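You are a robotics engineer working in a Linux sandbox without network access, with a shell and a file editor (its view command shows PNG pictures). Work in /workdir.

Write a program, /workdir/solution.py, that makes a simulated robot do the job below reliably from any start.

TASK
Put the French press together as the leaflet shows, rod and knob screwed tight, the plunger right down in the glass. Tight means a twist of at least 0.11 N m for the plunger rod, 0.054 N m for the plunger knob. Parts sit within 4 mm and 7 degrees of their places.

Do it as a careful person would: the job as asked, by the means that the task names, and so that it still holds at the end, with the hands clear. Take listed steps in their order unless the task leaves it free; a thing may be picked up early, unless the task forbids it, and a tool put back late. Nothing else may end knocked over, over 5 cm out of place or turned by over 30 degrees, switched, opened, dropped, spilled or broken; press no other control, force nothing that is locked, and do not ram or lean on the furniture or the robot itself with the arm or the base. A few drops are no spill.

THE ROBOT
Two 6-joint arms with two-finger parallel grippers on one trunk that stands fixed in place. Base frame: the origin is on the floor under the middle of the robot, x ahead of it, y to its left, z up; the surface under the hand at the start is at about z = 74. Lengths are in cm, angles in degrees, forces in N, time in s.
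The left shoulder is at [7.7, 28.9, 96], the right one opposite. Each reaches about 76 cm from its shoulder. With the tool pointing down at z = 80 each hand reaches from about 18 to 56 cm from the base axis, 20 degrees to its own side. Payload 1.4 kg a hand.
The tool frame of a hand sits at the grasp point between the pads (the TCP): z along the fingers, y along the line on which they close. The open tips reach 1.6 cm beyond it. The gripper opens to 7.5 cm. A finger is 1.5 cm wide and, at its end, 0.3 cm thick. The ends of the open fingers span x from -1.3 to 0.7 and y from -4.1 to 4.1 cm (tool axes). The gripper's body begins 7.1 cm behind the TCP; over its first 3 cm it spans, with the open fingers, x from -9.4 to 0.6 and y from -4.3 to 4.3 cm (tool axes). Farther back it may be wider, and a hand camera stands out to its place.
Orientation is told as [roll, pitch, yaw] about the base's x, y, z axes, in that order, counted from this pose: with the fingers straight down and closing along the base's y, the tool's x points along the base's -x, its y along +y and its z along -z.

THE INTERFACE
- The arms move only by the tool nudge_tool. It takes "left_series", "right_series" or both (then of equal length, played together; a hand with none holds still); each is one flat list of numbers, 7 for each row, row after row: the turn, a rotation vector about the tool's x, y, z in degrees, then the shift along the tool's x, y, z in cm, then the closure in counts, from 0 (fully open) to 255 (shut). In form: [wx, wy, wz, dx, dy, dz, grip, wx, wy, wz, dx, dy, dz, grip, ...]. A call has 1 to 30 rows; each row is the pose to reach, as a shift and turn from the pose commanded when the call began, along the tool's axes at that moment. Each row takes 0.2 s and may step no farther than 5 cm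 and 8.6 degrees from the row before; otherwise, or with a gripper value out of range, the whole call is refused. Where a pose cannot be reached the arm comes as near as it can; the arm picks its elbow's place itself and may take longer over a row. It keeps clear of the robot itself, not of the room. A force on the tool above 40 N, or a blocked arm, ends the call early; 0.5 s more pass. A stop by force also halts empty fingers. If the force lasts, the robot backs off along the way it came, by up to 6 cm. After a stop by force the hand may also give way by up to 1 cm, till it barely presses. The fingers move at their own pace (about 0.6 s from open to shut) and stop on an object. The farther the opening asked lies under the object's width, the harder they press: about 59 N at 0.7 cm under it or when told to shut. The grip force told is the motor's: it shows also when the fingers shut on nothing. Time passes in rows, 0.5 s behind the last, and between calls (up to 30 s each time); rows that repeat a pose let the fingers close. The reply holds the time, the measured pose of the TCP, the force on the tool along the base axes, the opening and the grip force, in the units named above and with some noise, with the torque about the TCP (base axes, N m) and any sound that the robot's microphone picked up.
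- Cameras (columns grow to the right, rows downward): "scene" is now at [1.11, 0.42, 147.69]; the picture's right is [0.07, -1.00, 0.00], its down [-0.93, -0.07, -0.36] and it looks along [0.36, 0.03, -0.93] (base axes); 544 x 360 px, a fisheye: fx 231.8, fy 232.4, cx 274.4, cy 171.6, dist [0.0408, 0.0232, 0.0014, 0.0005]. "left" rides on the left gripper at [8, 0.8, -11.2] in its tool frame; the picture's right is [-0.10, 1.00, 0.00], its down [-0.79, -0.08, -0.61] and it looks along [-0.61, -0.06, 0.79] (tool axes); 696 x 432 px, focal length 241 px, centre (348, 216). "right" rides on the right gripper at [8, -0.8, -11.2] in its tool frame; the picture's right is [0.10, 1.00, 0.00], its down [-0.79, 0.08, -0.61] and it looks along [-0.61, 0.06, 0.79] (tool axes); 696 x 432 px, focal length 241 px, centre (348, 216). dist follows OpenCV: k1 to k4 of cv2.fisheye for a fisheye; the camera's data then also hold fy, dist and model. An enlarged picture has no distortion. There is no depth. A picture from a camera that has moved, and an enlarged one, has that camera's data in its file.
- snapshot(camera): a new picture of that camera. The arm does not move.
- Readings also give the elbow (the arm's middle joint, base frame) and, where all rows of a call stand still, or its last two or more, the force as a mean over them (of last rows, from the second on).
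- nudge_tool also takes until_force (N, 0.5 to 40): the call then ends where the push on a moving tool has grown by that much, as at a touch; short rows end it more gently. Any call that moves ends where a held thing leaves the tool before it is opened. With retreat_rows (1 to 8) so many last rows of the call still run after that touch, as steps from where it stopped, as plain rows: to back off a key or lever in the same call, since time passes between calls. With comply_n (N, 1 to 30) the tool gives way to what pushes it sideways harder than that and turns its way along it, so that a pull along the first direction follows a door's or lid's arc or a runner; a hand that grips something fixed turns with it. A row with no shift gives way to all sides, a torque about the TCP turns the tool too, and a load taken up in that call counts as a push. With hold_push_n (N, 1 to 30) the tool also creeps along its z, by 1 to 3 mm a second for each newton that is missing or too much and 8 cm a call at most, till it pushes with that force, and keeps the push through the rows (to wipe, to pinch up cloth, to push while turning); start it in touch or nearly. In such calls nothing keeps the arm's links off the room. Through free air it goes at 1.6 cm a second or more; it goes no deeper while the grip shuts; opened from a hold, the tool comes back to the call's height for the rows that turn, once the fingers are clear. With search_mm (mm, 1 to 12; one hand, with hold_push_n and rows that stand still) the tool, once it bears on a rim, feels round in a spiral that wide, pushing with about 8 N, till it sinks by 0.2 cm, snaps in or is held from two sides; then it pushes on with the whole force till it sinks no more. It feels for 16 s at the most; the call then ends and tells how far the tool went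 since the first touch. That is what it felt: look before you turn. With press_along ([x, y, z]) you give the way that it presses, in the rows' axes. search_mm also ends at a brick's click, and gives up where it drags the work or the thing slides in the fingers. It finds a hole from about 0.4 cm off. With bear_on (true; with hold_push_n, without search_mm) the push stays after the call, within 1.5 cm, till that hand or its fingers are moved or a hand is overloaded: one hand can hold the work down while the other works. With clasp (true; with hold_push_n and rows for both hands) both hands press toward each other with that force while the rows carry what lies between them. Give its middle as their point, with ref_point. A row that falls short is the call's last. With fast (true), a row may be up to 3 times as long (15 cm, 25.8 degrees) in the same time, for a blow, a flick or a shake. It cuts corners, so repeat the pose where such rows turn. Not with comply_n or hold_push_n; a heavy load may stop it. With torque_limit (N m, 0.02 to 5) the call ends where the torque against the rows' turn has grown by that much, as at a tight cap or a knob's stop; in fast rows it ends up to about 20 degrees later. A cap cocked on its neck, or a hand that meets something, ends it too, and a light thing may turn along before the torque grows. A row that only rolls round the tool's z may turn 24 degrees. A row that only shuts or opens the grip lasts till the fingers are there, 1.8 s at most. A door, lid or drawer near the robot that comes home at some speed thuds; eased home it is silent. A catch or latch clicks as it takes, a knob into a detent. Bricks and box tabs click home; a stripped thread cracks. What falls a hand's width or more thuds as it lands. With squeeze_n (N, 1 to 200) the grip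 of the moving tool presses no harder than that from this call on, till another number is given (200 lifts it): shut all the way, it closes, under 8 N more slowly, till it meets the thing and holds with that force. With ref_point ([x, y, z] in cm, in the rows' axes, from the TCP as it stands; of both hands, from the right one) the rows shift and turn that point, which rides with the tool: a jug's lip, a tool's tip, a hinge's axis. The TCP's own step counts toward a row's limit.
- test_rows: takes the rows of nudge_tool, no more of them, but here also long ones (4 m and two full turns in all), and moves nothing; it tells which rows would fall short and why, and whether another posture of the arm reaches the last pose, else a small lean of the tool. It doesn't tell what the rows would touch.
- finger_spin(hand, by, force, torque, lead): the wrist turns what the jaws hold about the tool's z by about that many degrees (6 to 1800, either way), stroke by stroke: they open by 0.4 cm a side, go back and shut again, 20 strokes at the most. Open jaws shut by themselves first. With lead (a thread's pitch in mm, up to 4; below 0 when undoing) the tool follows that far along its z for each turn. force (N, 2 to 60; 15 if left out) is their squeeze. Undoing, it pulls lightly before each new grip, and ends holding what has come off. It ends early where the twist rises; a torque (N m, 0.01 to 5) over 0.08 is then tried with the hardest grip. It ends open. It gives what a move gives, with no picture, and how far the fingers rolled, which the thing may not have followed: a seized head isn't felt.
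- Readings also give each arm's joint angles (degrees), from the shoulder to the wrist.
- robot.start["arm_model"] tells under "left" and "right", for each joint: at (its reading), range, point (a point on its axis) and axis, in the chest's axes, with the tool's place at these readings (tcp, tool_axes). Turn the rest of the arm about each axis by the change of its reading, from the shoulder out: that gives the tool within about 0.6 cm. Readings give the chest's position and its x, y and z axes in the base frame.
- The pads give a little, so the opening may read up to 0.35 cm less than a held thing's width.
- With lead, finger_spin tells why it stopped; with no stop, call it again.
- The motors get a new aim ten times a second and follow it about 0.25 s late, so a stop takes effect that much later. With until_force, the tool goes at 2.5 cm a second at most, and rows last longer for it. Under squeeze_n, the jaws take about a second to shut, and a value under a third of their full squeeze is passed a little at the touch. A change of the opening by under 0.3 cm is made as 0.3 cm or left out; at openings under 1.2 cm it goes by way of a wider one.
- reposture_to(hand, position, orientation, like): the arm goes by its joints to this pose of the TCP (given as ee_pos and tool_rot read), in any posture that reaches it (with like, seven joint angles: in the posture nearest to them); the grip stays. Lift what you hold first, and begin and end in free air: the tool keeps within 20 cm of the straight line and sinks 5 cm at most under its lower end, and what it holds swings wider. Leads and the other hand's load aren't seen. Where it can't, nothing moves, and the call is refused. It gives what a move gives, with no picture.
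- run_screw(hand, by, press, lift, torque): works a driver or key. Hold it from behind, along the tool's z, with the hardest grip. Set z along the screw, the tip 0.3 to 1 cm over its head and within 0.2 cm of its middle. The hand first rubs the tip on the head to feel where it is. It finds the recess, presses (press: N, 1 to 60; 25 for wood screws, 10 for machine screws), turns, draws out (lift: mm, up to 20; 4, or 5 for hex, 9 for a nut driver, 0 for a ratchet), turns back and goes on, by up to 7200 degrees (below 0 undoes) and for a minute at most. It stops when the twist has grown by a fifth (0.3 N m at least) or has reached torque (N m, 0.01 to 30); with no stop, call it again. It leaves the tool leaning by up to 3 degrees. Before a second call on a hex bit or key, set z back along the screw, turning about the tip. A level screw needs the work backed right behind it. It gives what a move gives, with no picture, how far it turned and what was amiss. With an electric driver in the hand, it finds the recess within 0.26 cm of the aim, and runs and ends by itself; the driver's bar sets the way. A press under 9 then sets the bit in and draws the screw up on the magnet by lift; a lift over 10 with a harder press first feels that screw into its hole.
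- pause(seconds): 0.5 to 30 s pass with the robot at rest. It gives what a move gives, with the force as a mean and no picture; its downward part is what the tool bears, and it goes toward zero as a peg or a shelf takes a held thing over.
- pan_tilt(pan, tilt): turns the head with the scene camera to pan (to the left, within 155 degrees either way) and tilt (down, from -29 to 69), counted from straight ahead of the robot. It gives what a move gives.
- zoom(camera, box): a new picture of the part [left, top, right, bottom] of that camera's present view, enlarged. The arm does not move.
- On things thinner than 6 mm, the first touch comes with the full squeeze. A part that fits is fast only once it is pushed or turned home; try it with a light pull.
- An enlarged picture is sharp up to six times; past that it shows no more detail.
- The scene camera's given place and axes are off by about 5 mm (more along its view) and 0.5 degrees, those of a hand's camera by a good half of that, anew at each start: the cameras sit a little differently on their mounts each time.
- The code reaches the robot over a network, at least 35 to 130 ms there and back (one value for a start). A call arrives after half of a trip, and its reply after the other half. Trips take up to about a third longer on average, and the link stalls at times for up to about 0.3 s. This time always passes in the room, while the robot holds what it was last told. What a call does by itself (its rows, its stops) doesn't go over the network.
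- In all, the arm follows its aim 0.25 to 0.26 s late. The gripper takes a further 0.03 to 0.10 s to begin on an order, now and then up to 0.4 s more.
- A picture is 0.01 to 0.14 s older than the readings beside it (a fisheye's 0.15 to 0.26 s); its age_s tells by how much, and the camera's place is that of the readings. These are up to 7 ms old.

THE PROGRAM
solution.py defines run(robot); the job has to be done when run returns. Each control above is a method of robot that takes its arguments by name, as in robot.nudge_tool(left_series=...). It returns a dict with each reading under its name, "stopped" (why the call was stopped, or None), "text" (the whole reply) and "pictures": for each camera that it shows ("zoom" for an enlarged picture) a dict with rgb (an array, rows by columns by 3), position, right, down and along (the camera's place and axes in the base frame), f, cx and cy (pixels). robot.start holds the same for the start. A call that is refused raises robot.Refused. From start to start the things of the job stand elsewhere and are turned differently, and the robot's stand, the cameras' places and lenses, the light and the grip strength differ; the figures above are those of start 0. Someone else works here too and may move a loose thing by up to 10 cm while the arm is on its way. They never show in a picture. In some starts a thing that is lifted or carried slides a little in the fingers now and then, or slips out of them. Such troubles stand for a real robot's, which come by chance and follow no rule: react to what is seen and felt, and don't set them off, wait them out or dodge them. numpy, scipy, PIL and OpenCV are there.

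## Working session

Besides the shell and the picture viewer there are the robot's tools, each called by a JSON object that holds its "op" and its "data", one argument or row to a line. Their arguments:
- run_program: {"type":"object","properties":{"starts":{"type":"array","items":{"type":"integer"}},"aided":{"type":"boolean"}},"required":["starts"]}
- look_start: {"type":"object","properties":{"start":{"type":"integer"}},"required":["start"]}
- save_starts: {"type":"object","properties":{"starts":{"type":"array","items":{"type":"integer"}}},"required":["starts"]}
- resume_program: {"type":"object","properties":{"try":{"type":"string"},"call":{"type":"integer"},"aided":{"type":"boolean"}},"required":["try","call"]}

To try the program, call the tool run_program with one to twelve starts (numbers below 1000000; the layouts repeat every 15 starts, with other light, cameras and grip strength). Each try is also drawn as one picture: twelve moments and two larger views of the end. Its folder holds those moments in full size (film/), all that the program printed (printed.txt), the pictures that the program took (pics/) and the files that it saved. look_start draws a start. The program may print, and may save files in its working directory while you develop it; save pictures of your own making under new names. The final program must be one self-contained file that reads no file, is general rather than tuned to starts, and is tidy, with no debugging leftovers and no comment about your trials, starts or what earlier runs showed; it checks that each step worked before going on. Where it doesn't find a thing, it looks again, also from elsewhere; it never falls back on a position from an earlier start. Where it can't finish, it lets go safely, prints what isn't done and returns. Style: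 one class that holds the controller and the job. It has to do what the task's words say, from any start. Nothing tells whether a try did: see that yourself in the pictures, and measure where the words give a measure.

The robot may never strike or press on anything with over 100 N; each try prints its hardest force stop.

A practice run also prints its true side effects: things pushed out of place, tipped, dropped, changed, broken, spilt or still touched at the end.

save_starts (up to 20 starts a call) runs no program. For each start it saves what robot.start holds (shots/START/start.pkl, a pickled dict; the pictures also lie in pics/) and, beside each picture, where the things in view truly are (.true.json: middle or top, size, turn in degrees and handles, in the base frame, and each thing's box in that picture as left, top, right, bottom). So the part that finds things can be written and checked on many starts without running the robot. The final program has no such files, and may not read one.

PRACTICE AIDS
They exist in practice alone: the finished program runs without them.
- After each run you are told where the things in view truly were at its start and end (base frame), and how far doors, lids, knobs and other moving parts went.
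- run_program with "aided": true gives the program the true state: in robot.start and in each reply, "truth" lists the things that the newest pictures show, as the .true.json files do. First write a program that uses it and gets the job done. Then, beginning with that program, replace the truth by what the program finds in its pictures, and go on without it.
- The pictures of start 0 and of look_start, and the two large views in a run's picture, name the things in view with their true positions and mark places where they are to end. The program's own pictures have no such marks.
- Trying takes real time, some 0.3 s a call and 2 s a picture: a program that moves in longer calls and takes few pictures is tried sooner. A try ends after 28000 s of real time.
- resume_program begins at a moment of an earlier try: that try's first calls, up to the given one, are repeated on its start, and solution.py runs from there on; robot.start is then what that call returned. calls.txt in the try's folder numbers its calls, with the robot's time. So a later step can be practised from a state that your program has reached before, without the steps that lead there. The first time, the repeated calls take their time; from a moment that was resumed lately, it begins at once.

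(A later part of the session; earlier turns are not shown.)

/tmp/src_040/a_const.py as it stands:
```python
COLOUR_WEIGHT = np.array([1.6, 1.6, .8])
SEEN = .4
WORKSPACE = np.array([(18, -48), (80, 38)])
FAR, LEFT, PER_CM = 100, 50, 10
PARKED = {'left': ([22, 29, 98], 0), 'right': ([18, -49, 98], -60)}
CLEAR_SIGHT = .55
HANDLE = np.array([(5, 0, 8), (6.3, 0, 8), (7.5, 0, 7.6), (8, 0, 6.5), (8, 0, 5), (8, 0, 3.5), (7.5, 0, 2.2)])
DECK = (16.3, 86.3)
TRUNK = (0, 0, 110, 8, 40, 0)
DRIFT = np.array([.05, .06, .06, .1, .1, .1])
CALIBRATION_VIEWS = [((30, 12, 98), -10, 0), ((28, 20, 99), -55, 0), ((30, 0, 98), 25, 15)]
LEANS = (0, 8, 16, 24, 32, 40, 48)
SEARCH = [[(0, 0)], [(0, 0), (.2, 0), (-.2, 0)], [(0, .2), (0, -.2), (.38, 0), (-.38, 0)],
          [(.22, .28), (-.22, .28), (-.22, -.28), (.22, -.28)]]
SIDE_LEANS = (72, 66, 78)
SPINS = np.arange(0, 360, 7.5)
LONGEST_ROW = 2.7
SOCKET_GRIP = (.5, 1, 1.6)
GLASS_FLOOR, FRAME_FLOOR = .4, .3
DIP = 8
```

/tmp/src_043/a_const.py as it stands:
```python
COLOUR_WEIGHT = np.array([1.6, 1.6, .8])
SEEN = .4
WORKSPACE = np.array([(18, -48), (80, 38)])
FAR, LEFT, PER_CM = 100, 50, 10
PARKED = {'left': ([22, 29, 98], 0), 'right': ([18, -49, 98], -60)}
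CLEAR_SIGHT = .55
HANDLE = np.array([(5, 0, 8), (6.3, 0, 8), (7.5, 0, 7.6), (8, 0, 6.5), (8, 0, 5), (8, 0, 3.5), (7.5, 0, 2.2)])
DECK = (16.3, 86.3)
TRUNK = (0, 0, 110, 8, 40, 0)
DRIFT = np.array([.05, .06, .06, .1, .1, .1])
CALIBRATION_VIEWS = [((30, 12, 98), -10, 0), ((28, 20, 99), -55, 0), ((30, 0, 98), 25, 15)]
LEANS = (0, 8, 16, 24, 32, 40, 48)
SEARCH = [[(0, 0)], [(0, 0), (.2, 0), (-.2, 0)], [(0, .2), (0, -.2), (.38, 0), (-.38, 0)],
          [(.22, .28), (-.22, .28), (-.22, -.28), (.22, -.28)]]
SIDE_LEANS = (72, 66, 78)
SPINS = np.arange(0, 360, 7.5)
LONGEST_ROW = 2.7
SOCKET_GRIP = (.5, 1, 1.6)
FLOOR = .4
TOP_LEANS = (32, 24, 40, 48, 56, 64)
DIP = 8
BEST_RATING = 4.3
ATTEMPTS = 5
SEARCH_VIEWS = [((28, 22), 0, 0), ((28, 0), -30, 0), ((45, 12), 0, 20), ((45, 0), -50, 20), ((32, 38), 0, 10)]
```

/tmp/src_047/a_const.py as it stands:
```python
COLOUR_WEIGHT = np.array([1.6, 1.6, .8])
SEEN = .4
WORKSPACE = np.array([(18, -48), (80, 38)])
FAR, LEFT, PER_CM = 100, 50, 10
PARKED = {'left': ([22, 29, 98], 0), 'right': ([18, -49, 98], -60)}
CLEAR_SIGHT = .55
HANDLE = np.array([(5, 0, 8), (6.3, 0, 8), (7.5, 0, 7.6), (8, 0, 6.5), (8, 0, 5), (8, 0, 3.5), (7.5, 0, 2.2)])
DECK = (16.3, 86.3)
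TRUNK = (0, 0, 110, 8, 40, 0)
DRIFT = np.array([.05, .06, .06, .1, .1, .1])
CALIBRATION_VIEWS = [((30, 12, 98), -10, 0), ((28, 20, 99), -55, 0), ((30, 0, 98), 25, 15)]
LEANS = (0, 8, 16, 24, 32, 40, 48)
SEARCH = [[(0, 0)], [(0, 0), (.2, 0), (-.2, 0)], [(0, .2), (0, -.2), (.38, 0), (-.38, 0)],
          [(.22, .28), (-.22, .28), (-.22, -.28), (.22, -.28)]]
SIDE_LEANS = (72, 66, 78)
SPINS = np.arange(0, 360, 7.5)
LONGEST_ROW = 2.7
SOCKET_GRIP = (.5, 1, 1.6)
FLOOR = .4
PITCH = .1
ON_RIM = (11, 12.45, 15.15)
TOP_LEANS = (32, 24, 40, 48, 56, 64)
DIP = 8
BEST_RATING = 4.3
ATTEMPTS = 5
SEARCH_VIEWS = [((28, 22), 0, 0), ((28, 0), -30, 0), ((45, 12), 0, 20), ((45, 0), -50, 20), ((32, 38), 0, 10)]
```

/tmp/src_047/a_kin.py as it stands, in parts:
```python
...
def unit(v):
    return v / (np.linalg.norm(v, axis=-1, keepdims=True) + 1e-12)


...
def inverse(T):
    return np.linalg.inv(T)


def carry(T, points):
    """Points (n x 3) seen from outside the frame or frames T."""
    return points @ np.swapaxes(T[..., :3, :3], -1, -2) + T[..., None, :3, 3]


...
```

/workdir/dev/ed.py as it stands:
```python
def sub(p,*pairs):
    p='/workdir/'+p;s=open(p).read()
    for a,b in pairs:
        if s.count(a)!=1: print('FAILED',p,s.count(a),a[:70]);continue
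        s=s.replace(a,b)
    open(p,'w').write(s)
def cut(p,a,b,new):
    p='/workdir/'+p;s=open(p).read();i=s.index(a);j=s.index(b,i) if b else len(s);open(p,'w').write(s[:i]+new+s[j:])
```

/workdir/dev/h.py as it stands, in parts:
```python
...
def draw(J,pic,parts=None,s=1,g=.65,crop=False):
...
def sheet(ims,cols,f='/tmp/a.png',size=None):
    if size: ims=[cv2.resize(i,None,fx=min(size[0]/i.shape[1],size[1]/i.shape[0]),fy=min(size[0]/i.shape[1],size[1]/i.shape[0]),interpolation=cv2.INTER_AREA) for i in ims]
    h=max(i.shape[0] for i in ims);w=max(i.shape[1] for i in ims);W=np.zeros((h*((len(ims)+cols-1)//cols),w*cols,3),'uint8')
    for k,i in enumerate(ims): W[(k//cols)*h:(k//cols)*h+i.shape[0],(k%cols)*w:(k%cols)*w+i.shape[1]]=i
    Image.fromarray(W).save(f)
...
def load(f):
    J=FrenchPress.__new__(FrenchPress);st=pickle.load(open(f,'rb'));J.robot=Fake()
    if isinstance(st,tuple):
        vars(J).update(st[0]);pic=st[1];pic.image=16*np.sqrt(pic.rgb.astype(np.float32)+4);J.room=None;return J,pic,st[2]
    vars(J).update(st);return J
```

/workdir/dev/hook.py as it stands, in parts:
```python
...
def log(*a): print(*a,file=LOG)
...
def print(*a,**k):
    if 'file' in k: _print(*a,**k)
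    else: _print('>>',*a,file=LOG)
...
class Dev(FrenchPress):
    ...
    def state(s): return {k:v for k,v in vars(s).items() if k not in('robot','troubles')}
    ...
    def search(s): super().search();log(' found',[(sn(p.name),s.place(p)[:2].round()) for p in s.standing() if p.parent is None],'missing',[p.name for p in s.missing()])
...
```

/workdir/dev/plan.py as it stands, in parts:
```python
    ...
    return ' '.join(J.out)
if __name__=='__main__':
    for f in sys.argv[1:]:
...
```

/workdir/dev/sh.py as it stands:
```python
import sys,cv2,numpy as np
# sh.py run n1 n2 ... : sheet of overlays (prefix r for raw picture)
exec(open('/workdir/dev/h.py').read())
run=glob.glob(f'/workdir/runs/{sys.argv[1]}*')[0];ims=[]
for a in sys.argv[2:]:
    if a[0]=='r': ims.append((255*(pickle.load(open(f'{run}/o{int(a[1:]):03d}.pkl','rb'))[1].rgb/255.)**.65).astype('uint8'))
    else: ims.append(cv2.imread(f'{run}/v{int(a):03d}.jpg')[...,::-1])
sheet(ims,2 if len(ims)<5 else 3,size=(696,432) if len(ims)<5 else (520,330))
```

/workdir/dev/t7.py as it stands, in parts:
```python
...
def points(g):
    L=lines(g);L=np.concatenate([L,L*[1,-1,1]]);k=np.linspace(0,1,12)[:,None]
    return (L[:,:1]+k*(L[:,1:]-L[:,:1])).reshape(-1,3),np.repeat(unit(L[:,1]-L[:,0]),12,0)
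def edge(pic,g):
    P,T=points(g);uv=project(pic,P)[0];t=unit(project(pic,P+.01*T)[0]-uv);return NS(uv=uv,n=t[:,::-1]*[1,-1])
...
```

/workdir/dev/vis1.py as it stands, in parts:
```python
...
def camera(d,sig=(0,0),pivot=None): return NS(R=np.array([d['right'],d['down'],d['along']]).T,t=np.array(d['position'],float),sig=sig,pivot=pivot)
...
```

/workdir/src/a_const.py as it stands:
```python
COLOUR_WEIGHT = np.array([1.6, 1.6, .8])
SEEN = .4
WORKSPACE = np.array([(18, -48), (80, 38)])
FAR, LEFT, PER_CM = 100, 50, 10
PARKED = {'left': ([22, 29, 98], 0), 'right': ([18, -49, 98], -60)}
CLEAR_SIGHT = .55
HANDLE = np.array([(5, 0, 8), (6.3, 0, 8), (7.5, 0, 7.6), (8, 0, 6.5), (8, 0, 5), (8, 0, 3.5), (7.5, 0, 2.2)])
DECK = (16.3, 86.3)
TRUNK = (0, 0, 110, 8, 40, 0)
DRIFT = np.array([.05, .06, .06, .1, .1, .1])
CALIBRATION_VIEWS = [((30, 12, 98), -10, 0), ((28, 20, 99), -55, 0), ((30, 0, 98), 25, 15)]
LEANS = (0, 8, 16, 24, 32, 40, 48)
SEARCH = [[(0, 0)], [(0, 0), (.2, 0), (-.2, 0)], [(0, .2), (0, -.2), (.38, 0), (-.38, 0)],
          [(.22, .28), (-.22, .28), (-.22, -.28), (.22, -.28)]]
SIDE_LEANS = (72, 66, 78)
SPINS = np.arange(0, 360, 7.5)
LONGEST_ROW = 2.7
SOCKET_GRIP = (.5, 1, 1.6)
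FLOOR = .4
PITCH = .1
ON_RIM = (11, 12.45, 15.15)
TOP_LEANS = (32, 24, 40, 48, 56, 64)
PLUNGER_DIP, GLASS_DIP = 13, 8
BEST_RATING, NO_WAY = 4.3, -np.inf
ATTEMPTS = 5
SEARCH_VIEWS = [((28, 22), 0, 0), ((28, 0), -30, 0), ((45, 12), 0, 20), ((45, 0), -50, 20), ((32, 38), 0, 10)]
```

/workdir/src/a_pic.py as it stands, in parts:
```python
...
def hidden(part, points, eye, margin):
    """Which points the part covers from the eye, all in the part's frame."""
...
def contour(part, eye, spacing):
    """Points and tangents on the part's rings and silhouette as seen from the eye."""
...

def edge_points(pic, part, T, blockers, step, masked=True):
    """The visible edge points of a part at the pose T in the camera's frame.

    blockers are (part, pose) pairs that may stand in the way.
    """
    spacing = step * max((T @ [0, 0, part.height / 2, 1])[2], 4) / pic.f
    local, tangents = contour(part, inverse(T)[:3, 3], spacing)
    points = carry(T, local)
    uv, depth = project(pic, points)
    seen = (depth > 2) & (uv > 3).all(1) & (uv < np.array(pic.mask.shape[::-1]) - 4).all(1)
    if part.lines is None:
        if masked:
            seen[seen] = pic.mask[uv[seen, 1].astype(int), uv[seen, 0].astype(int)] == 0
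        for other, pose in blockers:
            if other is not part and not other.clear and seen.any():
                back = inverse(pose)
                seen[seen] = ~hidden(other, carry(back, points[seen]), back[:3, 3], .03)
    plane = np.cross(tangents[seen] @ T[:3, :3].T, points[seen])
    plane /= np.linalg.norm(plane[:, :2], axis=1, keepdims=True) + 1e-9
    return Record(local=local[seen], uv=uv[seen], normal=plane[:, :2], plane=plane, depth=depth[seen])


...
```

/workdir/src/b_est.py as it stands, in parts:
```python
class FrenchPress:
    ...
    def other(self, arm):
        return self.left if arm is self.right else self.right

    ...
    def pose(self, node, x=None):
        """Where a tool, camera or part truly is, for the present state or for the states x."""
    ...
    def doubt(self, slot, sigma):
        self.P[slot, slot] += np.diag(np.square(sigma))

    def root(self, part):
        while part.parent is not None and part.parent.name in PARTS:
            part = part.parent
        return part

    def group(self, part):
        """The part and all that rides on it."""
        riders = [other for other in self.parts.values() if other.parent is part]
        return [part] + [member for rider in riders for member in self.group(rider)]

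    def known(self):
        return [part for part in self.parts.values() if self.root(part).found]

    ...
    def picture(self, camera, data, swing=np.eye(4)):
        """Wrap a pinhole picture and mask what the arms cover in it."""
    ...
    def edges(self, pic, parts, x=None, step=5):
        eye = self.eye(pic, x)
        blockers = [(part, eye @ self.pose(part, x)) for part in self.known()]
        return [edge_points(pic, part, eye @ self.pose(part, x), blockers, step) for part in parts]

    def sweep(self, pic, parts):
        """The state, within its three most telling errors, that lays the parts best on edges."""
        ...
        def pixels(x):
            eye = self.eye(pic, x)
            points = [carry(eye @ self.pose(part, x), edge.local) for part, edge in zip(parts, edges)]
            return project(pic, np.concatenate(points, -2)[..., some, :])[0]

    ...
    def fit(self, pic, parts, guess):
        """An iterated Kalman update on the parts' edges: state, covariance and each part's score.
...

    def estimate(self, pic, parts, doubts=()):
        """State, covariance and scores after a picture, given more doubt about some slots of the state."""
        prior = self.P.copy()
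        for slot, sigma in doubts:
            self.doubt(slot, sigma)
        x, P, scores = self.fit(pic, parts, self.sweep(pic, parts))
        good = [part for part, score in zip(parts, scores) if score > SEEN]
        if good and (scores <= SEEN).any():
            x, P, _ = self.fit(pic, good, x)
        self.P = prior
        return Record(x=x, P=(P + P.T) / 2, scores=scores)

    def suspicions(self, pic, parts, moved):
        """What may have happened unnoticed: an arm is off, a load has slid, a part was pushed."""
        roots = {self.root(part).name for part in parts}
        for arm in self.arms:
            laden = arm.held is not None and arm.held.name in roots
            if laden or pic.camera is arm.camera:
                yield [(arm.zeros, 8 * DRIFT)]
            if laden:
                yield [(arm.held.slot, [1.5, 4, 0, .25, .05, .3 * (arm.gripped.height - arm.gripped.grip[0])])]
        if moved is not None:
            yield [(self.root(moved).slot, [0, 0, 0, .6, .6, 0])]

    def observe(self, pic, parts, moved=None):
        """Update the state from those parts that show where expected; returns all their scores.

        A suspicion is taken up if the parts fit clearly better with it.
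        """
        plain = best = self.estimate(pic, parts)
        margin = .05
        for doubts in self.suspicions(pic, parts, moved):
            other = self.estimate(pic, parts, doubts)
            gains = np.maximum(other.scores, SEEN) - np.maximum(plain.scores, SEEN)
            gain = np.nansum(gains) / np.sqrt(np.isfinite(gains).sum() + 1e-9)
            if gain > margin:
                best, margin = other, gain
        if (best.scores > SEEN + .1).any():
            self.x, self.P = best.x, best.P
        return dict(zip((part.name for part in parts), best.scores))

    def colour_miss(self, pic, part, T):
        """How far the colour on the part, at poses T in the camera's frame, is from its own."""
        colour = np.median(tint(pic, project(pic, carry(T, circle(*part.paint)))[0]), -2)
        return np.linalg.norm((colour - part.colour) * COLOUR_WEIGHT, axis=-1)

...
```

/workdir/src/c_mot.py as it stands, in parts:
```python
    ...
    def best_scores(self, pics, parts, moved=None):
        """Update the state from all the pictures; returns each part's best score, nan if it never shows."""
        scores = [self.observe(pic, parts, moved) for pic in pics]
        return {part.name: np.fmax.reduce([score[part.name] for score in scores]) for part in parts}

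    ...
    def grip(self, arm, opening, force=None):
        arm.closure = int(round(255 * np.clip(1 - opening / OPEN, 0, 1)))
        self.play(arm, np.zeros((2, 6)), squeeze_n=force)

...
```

View /tmp/a.png

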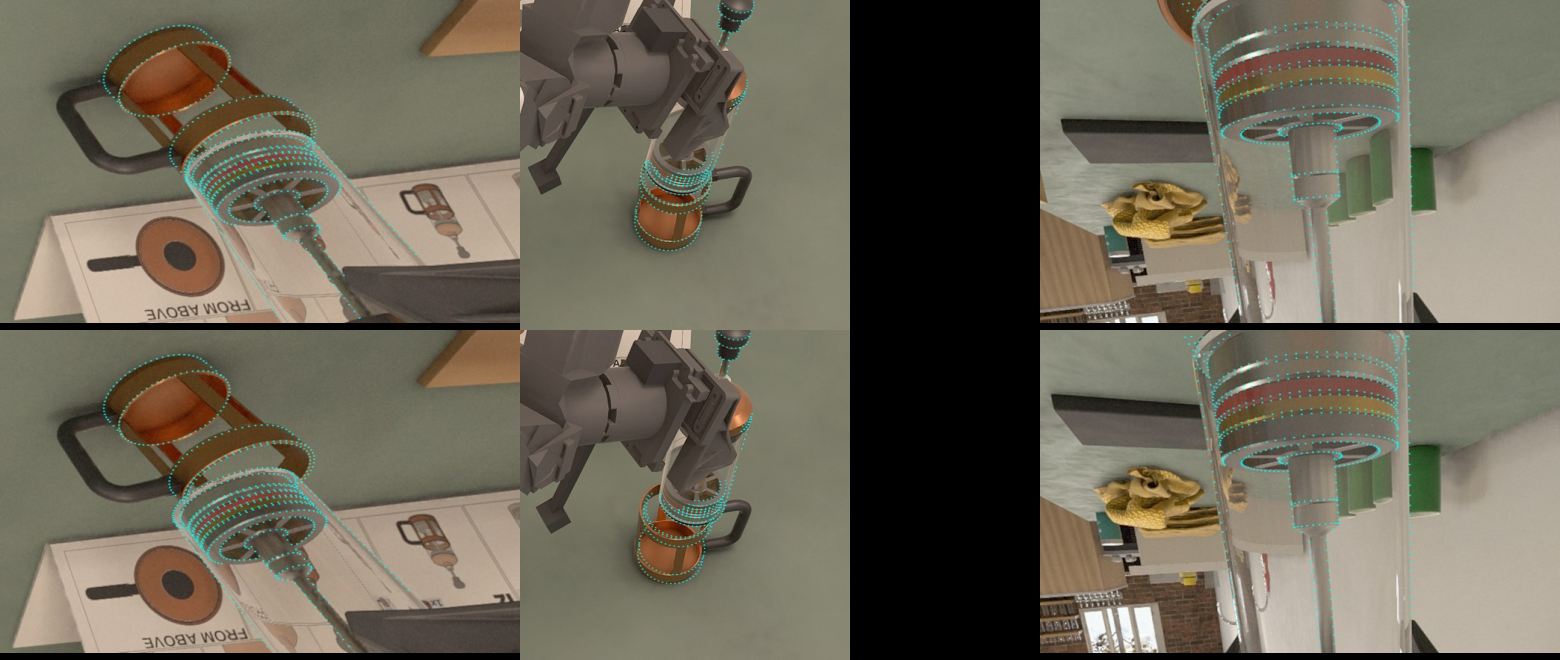

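```bash
cd /workdir; cp -r src /tmp/src_049; cat > dev/rp.py <<'E'
# replay the line-up pictures of a step with the present estimator; prints the error of load relative to base
exec(open('/workdir/dev/h.py').read())
import re
def ld(run,k):
    J,pic,parts=load(f'runs/{run}/o{k:03d}.pkl');return J,pic,parts
def rel(J,arm,base): return (J.pose(arm.held)@[0,0,arm.held.height/2,1])[:3]-(J.pose(base)@[0,0,base.height/2,1])[:3]
for a in sys.argv[1:]:
    run,step=a.split(':');step=int(step);L=open(f'runs/{run}/log.txt').read().split(f'STEP {step} ')[1].split('STEP')[0].split('width')[1].split('RECOVER')[0].split('SINK')[0].splitlines()
    O=[(int(l.split()[0][1:]),l.split()[1],l.split()[2],l) for l in L if l.startswith('  o')];calls=[c for c in dict.fromkeys(o[1] for o in O) if any(o[1]==c and o[2]=='s' for o in O)]
    J=None;out=[]
    for c in calls[:6]:
        G=[o for o in O if o[1]==c];K=ld(run,G[0][0])[0];arm=[x for x in K.arms if x.held is not None][0];dip=13 if step==15 else 8
        if J is None: J=K
        else:
            for x,y in zip(J.arms,K.arms): x.q,x.slack,x.opening=y.q,y.slack,y.opening
            h=J.left if arm.name=='left' else J.right;J.doubt(h.held.slot,[.1,.3,0,.02,.01,.02]);J.doubt(h.zeros,1.6*DRIFT);J.doubt(base.slot,[0,0,0,.01*dip,.01*dip,0])
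        h=J.left if arm.name=='left' else J.right;base=J.glass if step==15 else J.frame
        s=[o for o in G if o[2]=='s'][0];N=ld(run,s[0]+1)[0];E=np.array(re.search(r'E\[(.*)\]',s[3])[1].split(),float)
        if step==16: E=E+2.45*np.array([np.cos(np.radians(N.handle)),np.sin(np.radians(N.handle)),0])*-1
        true=rel(N,N.left if arm.name=='left' else N.right,N.parts[base.name])-E;line=''
        for o in G:
            _,p,_=ld(run,o[0]);cam=J.scene if o[2]=='s' else (J.left if o[2]=='l' else J.right).camera
            if o[2]=='s': J.scene.rest=p.camera.rest
            pic=J.picture(cam,dict(rgb=p.rgb,f=p.f,cx=p.centre[0]+.5,cy=p.centre[1]+.5));sc=J.observe(pic,J.known(),base)
            line+=' %s%s%02.0f'%(o[2],rel(J,h,base)-true,100*sc[base.name])
        out.append(line)
    print(a,*out,sep='\n',flush=True)
E
python3 dev/rp.py 049_start10:16 048_start10:15 | sed 's/0\././g; s/  */ /g' > /tmp/old.txt; cat /tmp/old.txt
python3 - <<'E'
exec(open('/workdir/dev/ed.py').read())
sub('src/a_pic.py',("""            if other is not part and not other.clear and seen.any():
                back = inverse(pose)
                seen[seen] = ~hidden(other, carry(back, points[seen]), back[:3, 3], .03)
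""","""            back = inverse(pose)
            if other is not part and seen.any() and (not other.clear or unit(back[:3, 3])[2] > STEEP):
                seen[seen] = ~hidden(other, carry(back, points[seen]), back[:3, 3], .03)
"""),("    blockers are (part, pose) pairs that may stand in the way.\n","    blockers are (part, pose) pairs that may stand in the way; glass does where a steep view is bent by it.\n"))
sub('src/a_parts.py',("SEEN = .4\n","SEEN = .4\nSTEEP = .8\n"))
sub('src/b_est.py',("""        if moved is not None:
            yield""","""        if moved is not None and self.share_in_view(pic, self.group(self.root(moved))) > .25:
            yield"""),
("    def observe(self, pic, parts, moved=None):",'''    def share_in_view(self, pic, parts):
        """The most that the picture can show of the outline of any of the parts."""
        eye = self.eye(pic)
        wholes = [len(outline_points(pic, part, eye @ self.pose(part), 5)[0]) for part in parts]
        return max(len(edge.uv) / max(whole, 1) for edge, whole in zip(self.edges(pic, parts), wholes))

    def observe(self, pic, parts, moved=None):'''))
sub('src/a_pic.py',("""    spacing = step * max((T @ [0, 0, part.height / 2, 1])[2], 4) / pic.f
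    local, tangents = contour(part, inverse(T)[:3, 3], spacing)
""","""    local, tangents = outline_points(pic, part, T, step)
"""),("def edge_points(",'''def outline_points(pic, part, T, step):
    """The contour of a part at the pose T in the camera's frame, about every step pixels."""
    return contour(part, inverse(T)[:3, 3], step * max((T @ [0, 0, part.height / 2, 1])[2], 4) / pic.f)


def edge_points('''))
E
python3 dev/rp.py 049_start10:16 048_start10:15 | sed 's/0\././g; s/  */ /g'
```

```text
049_start10:16
 r[-.16 -.23 .17]58 s[-.14 .11 .57]75 l[-.12 .1 .55]nan
 r[-.12 -.19 .14]59 s[-.02 .14 .33]74 l[.39 .55 .28]70
 r[ .07 -.17 .09]58 s[-.01 .16 .33]65 l[-.01 .2 .31]nan
 r[-.03 -.29 .11]58 s[.11 .15 .12]62 l[.12 .14 .1 ]nan
 r[ .1 -.13 -.01]61 s[.08 .16 .08]59 l[.1 .15 .05]40
 r[ .04 -.2 .07]59 s[.15 .18 .01]53 l[ .28 .23 -.04]61
048_start10:15
 s[-.16 . .17]66 r[-.21 -.04 .45]nan
 l[-.27 .3 .16]58 s[-.08 -.01 .11]62 r[-.08 -.01 .11]nan
 l[-.27 .39 .16]56 s[-.18 .01 .06]55 r[-.2 .02 .08]nan
 l[-.39 .6 .21]53 s[-.44 .21 .26]47 r[-.18 .29 .32]nan
 l[-.31 .52 .17]56 s[-.43 .24 .04]38 r[-.45 .26 .07]nan
 l[-.42 .69 .22]57 s[-.58 .41 .06]32 r[-.59 .42 .08]nan
FAILED /workdir/src/a_parts.py 0 SEEN = .4
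Traceback (most recent call last):
  File "/workdir/dev/rp.py", line 24, in <module>
    pic=J.picture(cam,dict(rgb=p.rgb,f=p.f,cx=p.centre[0]+.5,cy=p.centre[1]+.5));sc=J.observe(pic,J.known(),base)
                                                                                    ~~~~~~~~~^^^^^^^^^^^^^^^^^^^^
  File "<string>", line 706, in observe
  File "<string>", line 676, in estimate
  File "<string>", line 609, in sweep
  File "<string>", line 605, in edges
  File "<string>", line 349, in edge_points
NameError: name 'STEEP' is not defined. Did you mean: 'SEEN'?
```

```bash
cd /workdir; sed -i 's/^SEEN = .4$/SEEN = .4\nSTEEP = .8/' src/a_const.py; grep -n "WORKSPACE =" src/*.py; sed -i 's/WORKSPACE = np.array(\[(18, -48), (80, 38)\])/WORKSPACE = np.array([(18, -56), (80, 38)])/' src/a_const.py; python3 dev/rp.py 049_start10:16 048_start10:15 | sed 's/0\././g; s/  */ /g'; python3 dev/sh.py 048 254 255 267 r267
```

```text
src/a_const.py:4:WORKSPACE = np.array([(18, -48), (80, 38)])
049_start10:16
 r[-.16 -.23 .17]58 s[-.14 .11 .57]75 l[-.12 .1 .55]nan
 r[-.12 -.19 .14]59 s[-.02 .14 .33]74 l[-. .13 .3 ]30
 r[-.06 -.27 .16]60 s[-.16 .2 .52]65 l[-.1 -.12 .23]nan
 r[-.01 -.25 .1 ]58 s[.02 .18 .26]62 l[.1 .2 .07]57
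 r[ .07 -.14 .01]61 s[-.03 .23 .24]59 l[ .17 .15 -.05]37
 r[ .01 -.2 .07]59 s[-.13 .31 .41]53 l[ .03 -.16 .06]32
048_start10:15
 s[-.16 . .17]66 r[-.21 -.04 .45]nan
 l[-.27 .3 .16]58 s[-.08 -.01 .11]62 r[-.08 -.01 .11]nan
 l[-.27 .39 .16]56 s[-.18 .01 .06]55 r[-.2 .02 .08]nan
 l[-.39 .6 .21]53 s[-.44 .21 .26]47 r[-.18 .29 .32]nan
 l[-.31 .52 .17]56 s[-.43 .24 .04]38 r[-.45 .26 .07]nan
 l[-.42 .69 .22]57 s[-.58 .41 .06]32 r[-.59 .42 .08]nan
```

View /tmp/a.png

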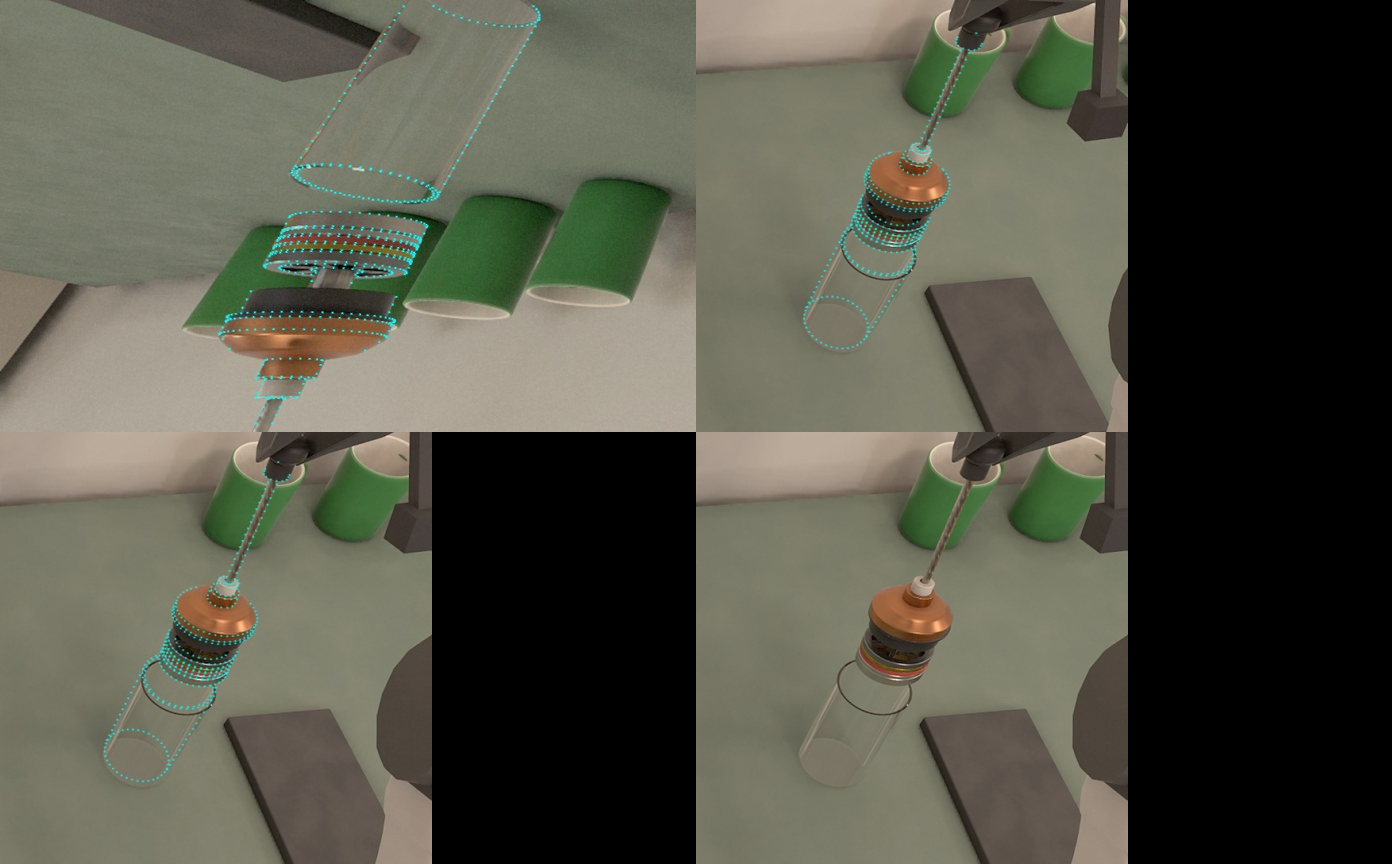

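```bash
cd /workdir; python3 - <<'E'
exec(open('/workdir/dev/ed.py').read())
cut('src/b_est.py',"    def estimate(self","    def colour_miss(",'''    def estimate(self, pic, parts, doubts=(), guess=None):
        """State, covariance and scores after a picture, given more doubt about some slots of the state."""
        prior = self.P.copy()
        for slot, sigma in doubts:
            self.doubt(slot, sigma)
        x, P, scores = self.fit(pic, parts, self.sweep(pic, parts) if guess is None else guess)
        good = [part for part, score in zip(parts, scores) if score > SEEN]
        if good and (scores <= SEEN).any():
            x, P, _ = self.fit(pic, good, x)
        self.P = prior
        return Record(x=x, P=(P + P.T) / 2, scores=scores)

    def second_opinions(self, pic, parts, plain, moved):
        """Estimates for what may have happened unnoticed: an arm is off, a load has slid, a part was pushed."""
        roots = {self.root(part).name for part in parts}
        for arm in self.arms:
            laden = arm.held is not None and arm.held.name in roots
            if laden or pic.camera is arm.camera:
                yield self.estimate(pic, parts, [(arm.zeros, 8 * DRIFT)])
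            if laden:
                slide = .3 * (arm.gripped.height - arm.gripped.grip[0])
                yield self.estimate(pic, parts, [(arm.held.slot, [1.5, 4, 0, .25, .05, slide])])
        if moved is not None and self.share_in_view(pic, self.group(self.root(moved))) > .25:
            push, prior = (self.root(moved).slot, [0, 0, 0, .6, .6, 0]), (self.x, self.P)
            self.x, self.P = plain.x, plain.P.copy()
            self.doubt(*push)
            guess = self.sweep(pic, self.group(self.root(moved)))
            self.x, self.P = prior
            yield self.estimate(pic, parts, [push], guess)

    def share_in_view(self, pic, parts):
        """The most that the picture can show of the outline of any of the parts."""
        eye = self.eye(pic)
        wholes = [len(outline_points(pic, part, eye @ self.pose(part), 5)[0]) for part in parts]
        return max(len(edge.uv) / max(whole, 1) for edge, whole in zip(self.edges(pic, parts), wholes))

    def observe(self, pic, parts, moved=None):
        """Update the state from those parts that show where expected; returns all their scores.

        A second opinion is taken up if the parts fit clearly better with it.
        """
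        plain = best = self.estimate(pic, parts)
        margin = .05
        for other in self.second_opinions(pic, parts, plain, moved):
            gains = np.maximum(other.scores, SEEN) - np.maximum(plain.scores, SEEN)
            gain = np.nansum(gains) / np.sqrt(np.isfinite(gains).sum() + 1e-9)
            if gain > margin:
                best, margin = other, gain
        if (best.scores > SEEN + .1).any():
            self.x, self.P = best.x, best.P
        return dict(zip((part.name for part in parts), best.scores))

''')
E
python3 dev/rp.py 048_start10:15 | sed 's/0\././g; s/  */ /g'
cat > dev/g1.py <<'E'
exec(open('/workdir/dev/h.py').read())
ims=[]
for j in (273,274):
    J,pic,parts=load(f'runs/049_start10/o{j:03d}.pkl')
    p=J.estimate(pic,parts);print(p.scores,J.pose(J.glass,p.x)[:3,3]-J.pose(J.frame,p.x)[:3,3])
    for o in J.second_opinions(pic,parts,p,J.frame): print(' ',o.scores,J.pose(J.glass,o.x)[:3,3]-J.pose(J.frame,o.x)[:3,3])
    J.observe(pic,parts,J.frame)
    im=draw(J,pic,None,s=3 if j==273 else 5,crop=True);ims.append(im)
sheet(ims,2,size=(900,1000))
E
python3 dev/g1.py
```

```text
048_start10:15
 s[-.16 . .17]66 r[-.21 -.04 .45]nan
 l[-.27 .3 .16]58 s[-.08 -.01 .11]62 r[-.08 -.01 .11]nan
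 l[-.27 .39 .16]56 s[-.18 .01 .06]55 r[-.2 .02 .08]nan
 l[-.39 .6 .21]53 s[-.44 .21 .26]47 r[-.18 .29 .32]nan
 l[-.31 .52 .17]56 s[-.43 .24 .04]38 r[-.45 .26 .07]nan
 l[-.42 .69 .22]57 s[-.58 .41 .06]32 r[-.59 .42 .08]nan
[0.59 0.54 0.5  0.5  0.46 0.29  nan  nan  nan  nan 0.37 0.59] [ 0.18 -0.37  9.26]
  [0.64 0.62 0.64 0.65 0.62 0.66  nan  nan  nan  nan 0.69 0.59] [ 0.06 -0.51  9.3 ]
  [0.64 0.63 0.64 0.64 0.64 0.67  nan  nan  nan  nan 0.69 0.59] [ 0.02 -0.54  9.31]
  [0.64 0.61 0.65 0.67 0.58 0.67  nan  nan  nan  nan 0.68 0.31] [ 0.13 -0.08  9.79]
  [0.64 0.62 0.65 0.67 0.57 0.68  nan  nan  nan  nan 0.68 0.58] [ 0.07 -0.47  9.34]
[0.7  0.77 0.79 0.7  0.55  nan  nan 0.63  nan 0.72 0.49 0.73] [ 0.2  -0.41  9.21]
  [0.76 0.81 0.75 0.78 0.72  nan  nan 0.76  nan 0.81 0.75 0.74] [ 0.24 -0.05  9.49]
  [0.77 0.8  0.74 0.79 0.72  nan  nan 0.78  nan 0.81 0.75 0.74] [0.09 0.03 9.71]
  [0.67 0.82 0.73 0.67 0.65  nan  nan 0.72  nan 0.74 0.54 0.75] [ 0.32 -0.4   9.18]
```

View /tmp/a.png

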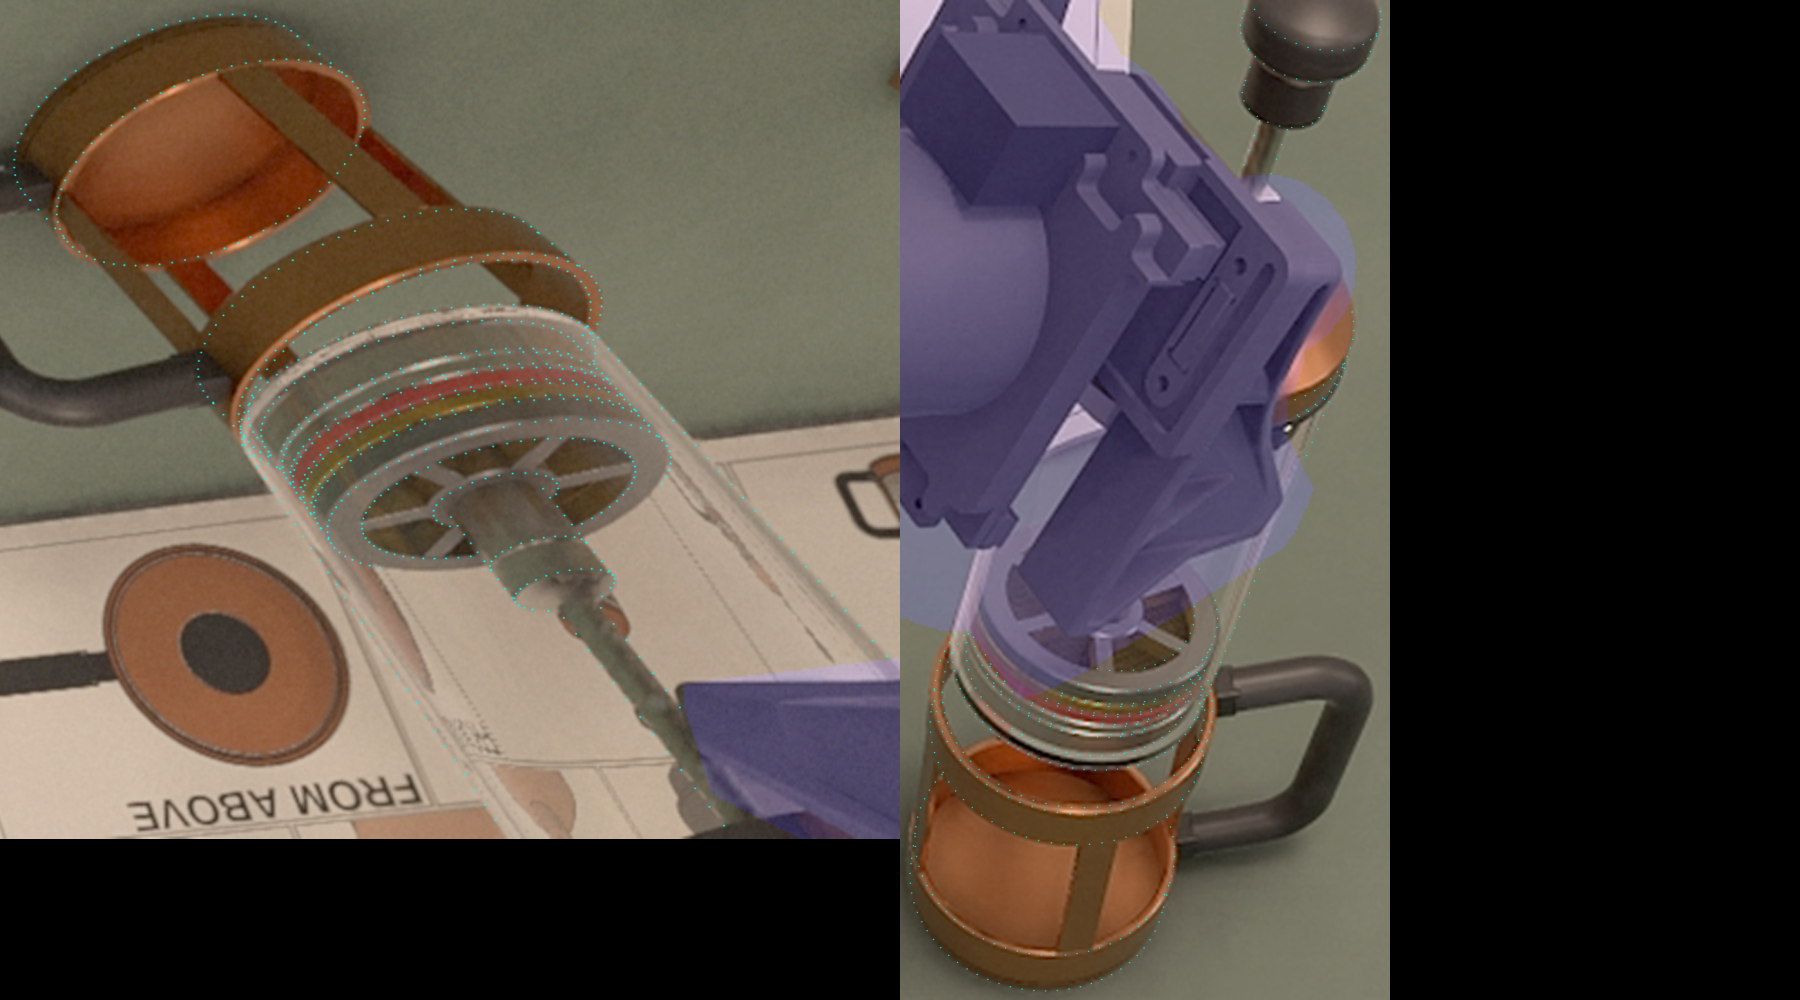

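```bash
cd /workdir; cat > dev/rp.py <<'E'
# rp.py VARIANTS run:step ... replays the line-up pictures of a step; prints the error of load relative to base per round
exec(open('/workdir/dev/h.py').read())
import re
def ld(run,k):
    J,pic,parts=load(f'runs/{run}/o{k:03d}.pkl')
    for p in J.parts.values(): vars(p).setdefault('wall',0)
    return J,pic,parts
def rel(J,arm,base): return (J.pose(arm.held)@[0,0,arm.held.height/2,1])[:3]-(J.pose(base)@[0,0,base.height/2,1])[:3]
def replay(a,V):
    global STEEP
    run,step=a.split(':');step=int(step);L=open(f'runs/{run}/log.txt').read().split(f'STEP {step} ')[1].split('STEP')[0].split('width')[1].split('RECOVER')[0].split('SINK')[0].split('STROKE')[0].splitlines()
    O=[(int(l.split()[0][1:]),l.split()[1],l.split()[2],l) for l in L if l.startswith('  o')];calls=[c for c in dict.fromkeys(o[1] for o in O) if any(o[1]==c and o[2]=='s' and 'E[' in o[3] for o in O)]
    J=None;out=[];STEEP=.65 if 's' in V else .8
    for c in calls[:6]:
        G=[o for o in O if o[1]==c];K=ld(run,G[0][0])[0];arm=[x for x in K.arms if x.held is not None][0];dip={15:13,16:8}.get(step,0)
        first=J is None;J=J or K;h=J.left if arm.name=='left' else J.right;base={15:J.glass,16:J.frame}.get(step,J.cross)
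        if not first:
            for x,y in zip(J.arms,K.arms):
                J.doubt(x.zeros,DRIFT*np.sqrt(abs(x.q-y.q).max()/30));x.q,x.slack,x.opening=y.q,y.slack,y.opening
            J.doubt(h.held.slot,[.1,.3,0,.02,.01,.02]);J.doubt(h.zeros,1.6*DRIFT);J.doubt(base.slot,[0,0,0,.01*dip,.01*dip,0])
        if 'o' in V: J.doubt(J.other(h).zeros,5*DRIFT)
        if 'a' in V: J.doubt(h.zeros,3*DRIFT)
        if 'c' in V: J.doubt(J.scene.slot,[.1,.1,.1,0,0,0])
        if 'b' in V: J.doubt(base.slot,[0,0,0,.2,.2,0])
        s=[o for o in G if o[2]=='s'][0];N=ld(run,s[0]+1)[0];E=np.array(re.search(r'E\[(.*)\]',s[3])[1].split(),float)
        if step==16: E=E-2.45*np.array([np.cos(np.radians(N.handle)),np.sin(np.radians(N.handle)),0])
        true=rel(N,N.left if arm.name=='left' else N.right,N.parts[base.name])-E;pics=[]
        for o in G:
            _,p,_=ld(run,o[0]);cam=J.scene if o[2]=='s' else (J.left if o[2]=='l' else J.right).camera
            if o[2]=='s': J.scene.rest=p.camera.rest
            pics.append(J.picture(cam,dict(rgb=p.rgb,f=p.f,cx=p.centre[0]+.5,cy=p.centre[1]+.5)))
        if 'r' in V:
            for p in pics: J.observe(p,J.known(),base)
            for p in pics:
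                e=J.estimate(p,J.known())
                if (e.scores>.5).any(): J.x,J.P=e.x,e.P
        else: J.best_scores(pics,J.known(),base)
        out.append(rel(J,h,base)-true)
    return np.array(out).reshape(-1,3)
if __name__=='__main__':
  for V in sys.argv[1].split(','):
    t=time.time();R=[replay(a,V) for a in sys.argv[2:]];A=np.vstack(R)
    print('%-5s'%V,' | '.join(' '.join('%02.0f'%(100*np.hypot(*e[:2])) for e in r) for r in R),'xy %.3f z %.3f %.0fs'%(np.hypot(*A.T[:2]).mean(),abs(A[:,2]).mean(),time.time()-t),flush=True)
E
S="049_start10:16 049_start10:15 048_start10:15 048_start10:16 047_start11:15 047_start11:16 047_start12:15 047_start12:16 047_start13:15 047_start13:16 047_start14:15 047_start14:16"
(OMP_NUM_THREADS=1 timeout 570 python3 dev/rp.py n,s,oab $S > /tmp/f3a.txt 2>&1 &); OMP_NUM_THREADS=1 timeout 560 python3 dev/rp.py r,oabcs,oabcsr $S; sleep 10; cat /tmp/f3a.txt
```

```text
r     06 15 16 33 15 24 | 06 21 10 03 | 26 07 17 18 56 80 | 10 14 | 24 06 09 | 15 15 | 15 18 09 21 22 22 | 23 22 25 35 | 11 03 07 08 | 62 89 20 | 09 09 11 05 104 124 | 09 33 xy 0.242 z 0.150 167s
oabcs 30 07 27 27 21 28 | 19 28 12 03 | 20 12 17 15 16 12 | 13 25 | 52 06 09 | 39 11 | 41 72 65 147 18 60 | 26 32 27 27 | 09 03 11 08 | 31 53 46 | 60 62 14 09 05 04 | 13 15 xy 0.273 z 0.160 174s
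oabcsr 30 09 38 34 24 29 | 05 20 13 04 | 13 14 18 15 16 12 | 15 26 | 31 14 10 | 22 24 | 16 19 15 22 23 26 | 26 31 27 27 | 10 03 11 07 | 32 91 19 | 09 07 15 11 06 04 | 14 20 xy 0.193 z 0.113 198s
n     25 32 21 41 24 24 | 15 20 15 15 | 22 08 20 33 50 70 | 22 53 | 41 04 08 | 14 13 | 43 89 131 132 23 22 | 21 08 15 36 | 11 03 08 08 | 85 53 26 | 32 37 40 32 82 102 | 08 33 xy 0.347 z 0.184 145s
s     19 36 29 49 45 54 | 15 20 15 15 | 22 08 20 33 50 70 | 11 14 | 41 04 08 | 40 15 | 43 89 131 132 23 22 | 21 13 16 37 | 11 03 08 08 | 27 29 11 | 32 37 40 32 82 102 | 26 56 xy 0.347 z 0.165 138s
oab   27 25 26 30 23 26 | 19 31 15 05 | 24 08 14 14 16 13 | 27 02 | 47 05 07 | 11 16 | 40 18 116 101 39 53 | 46 45 40 48 | 09 03 12 09 | 71 50 67 | 57 63 16 10 05 05 | 34 35 xy 0.296 z 0.153 178s
```

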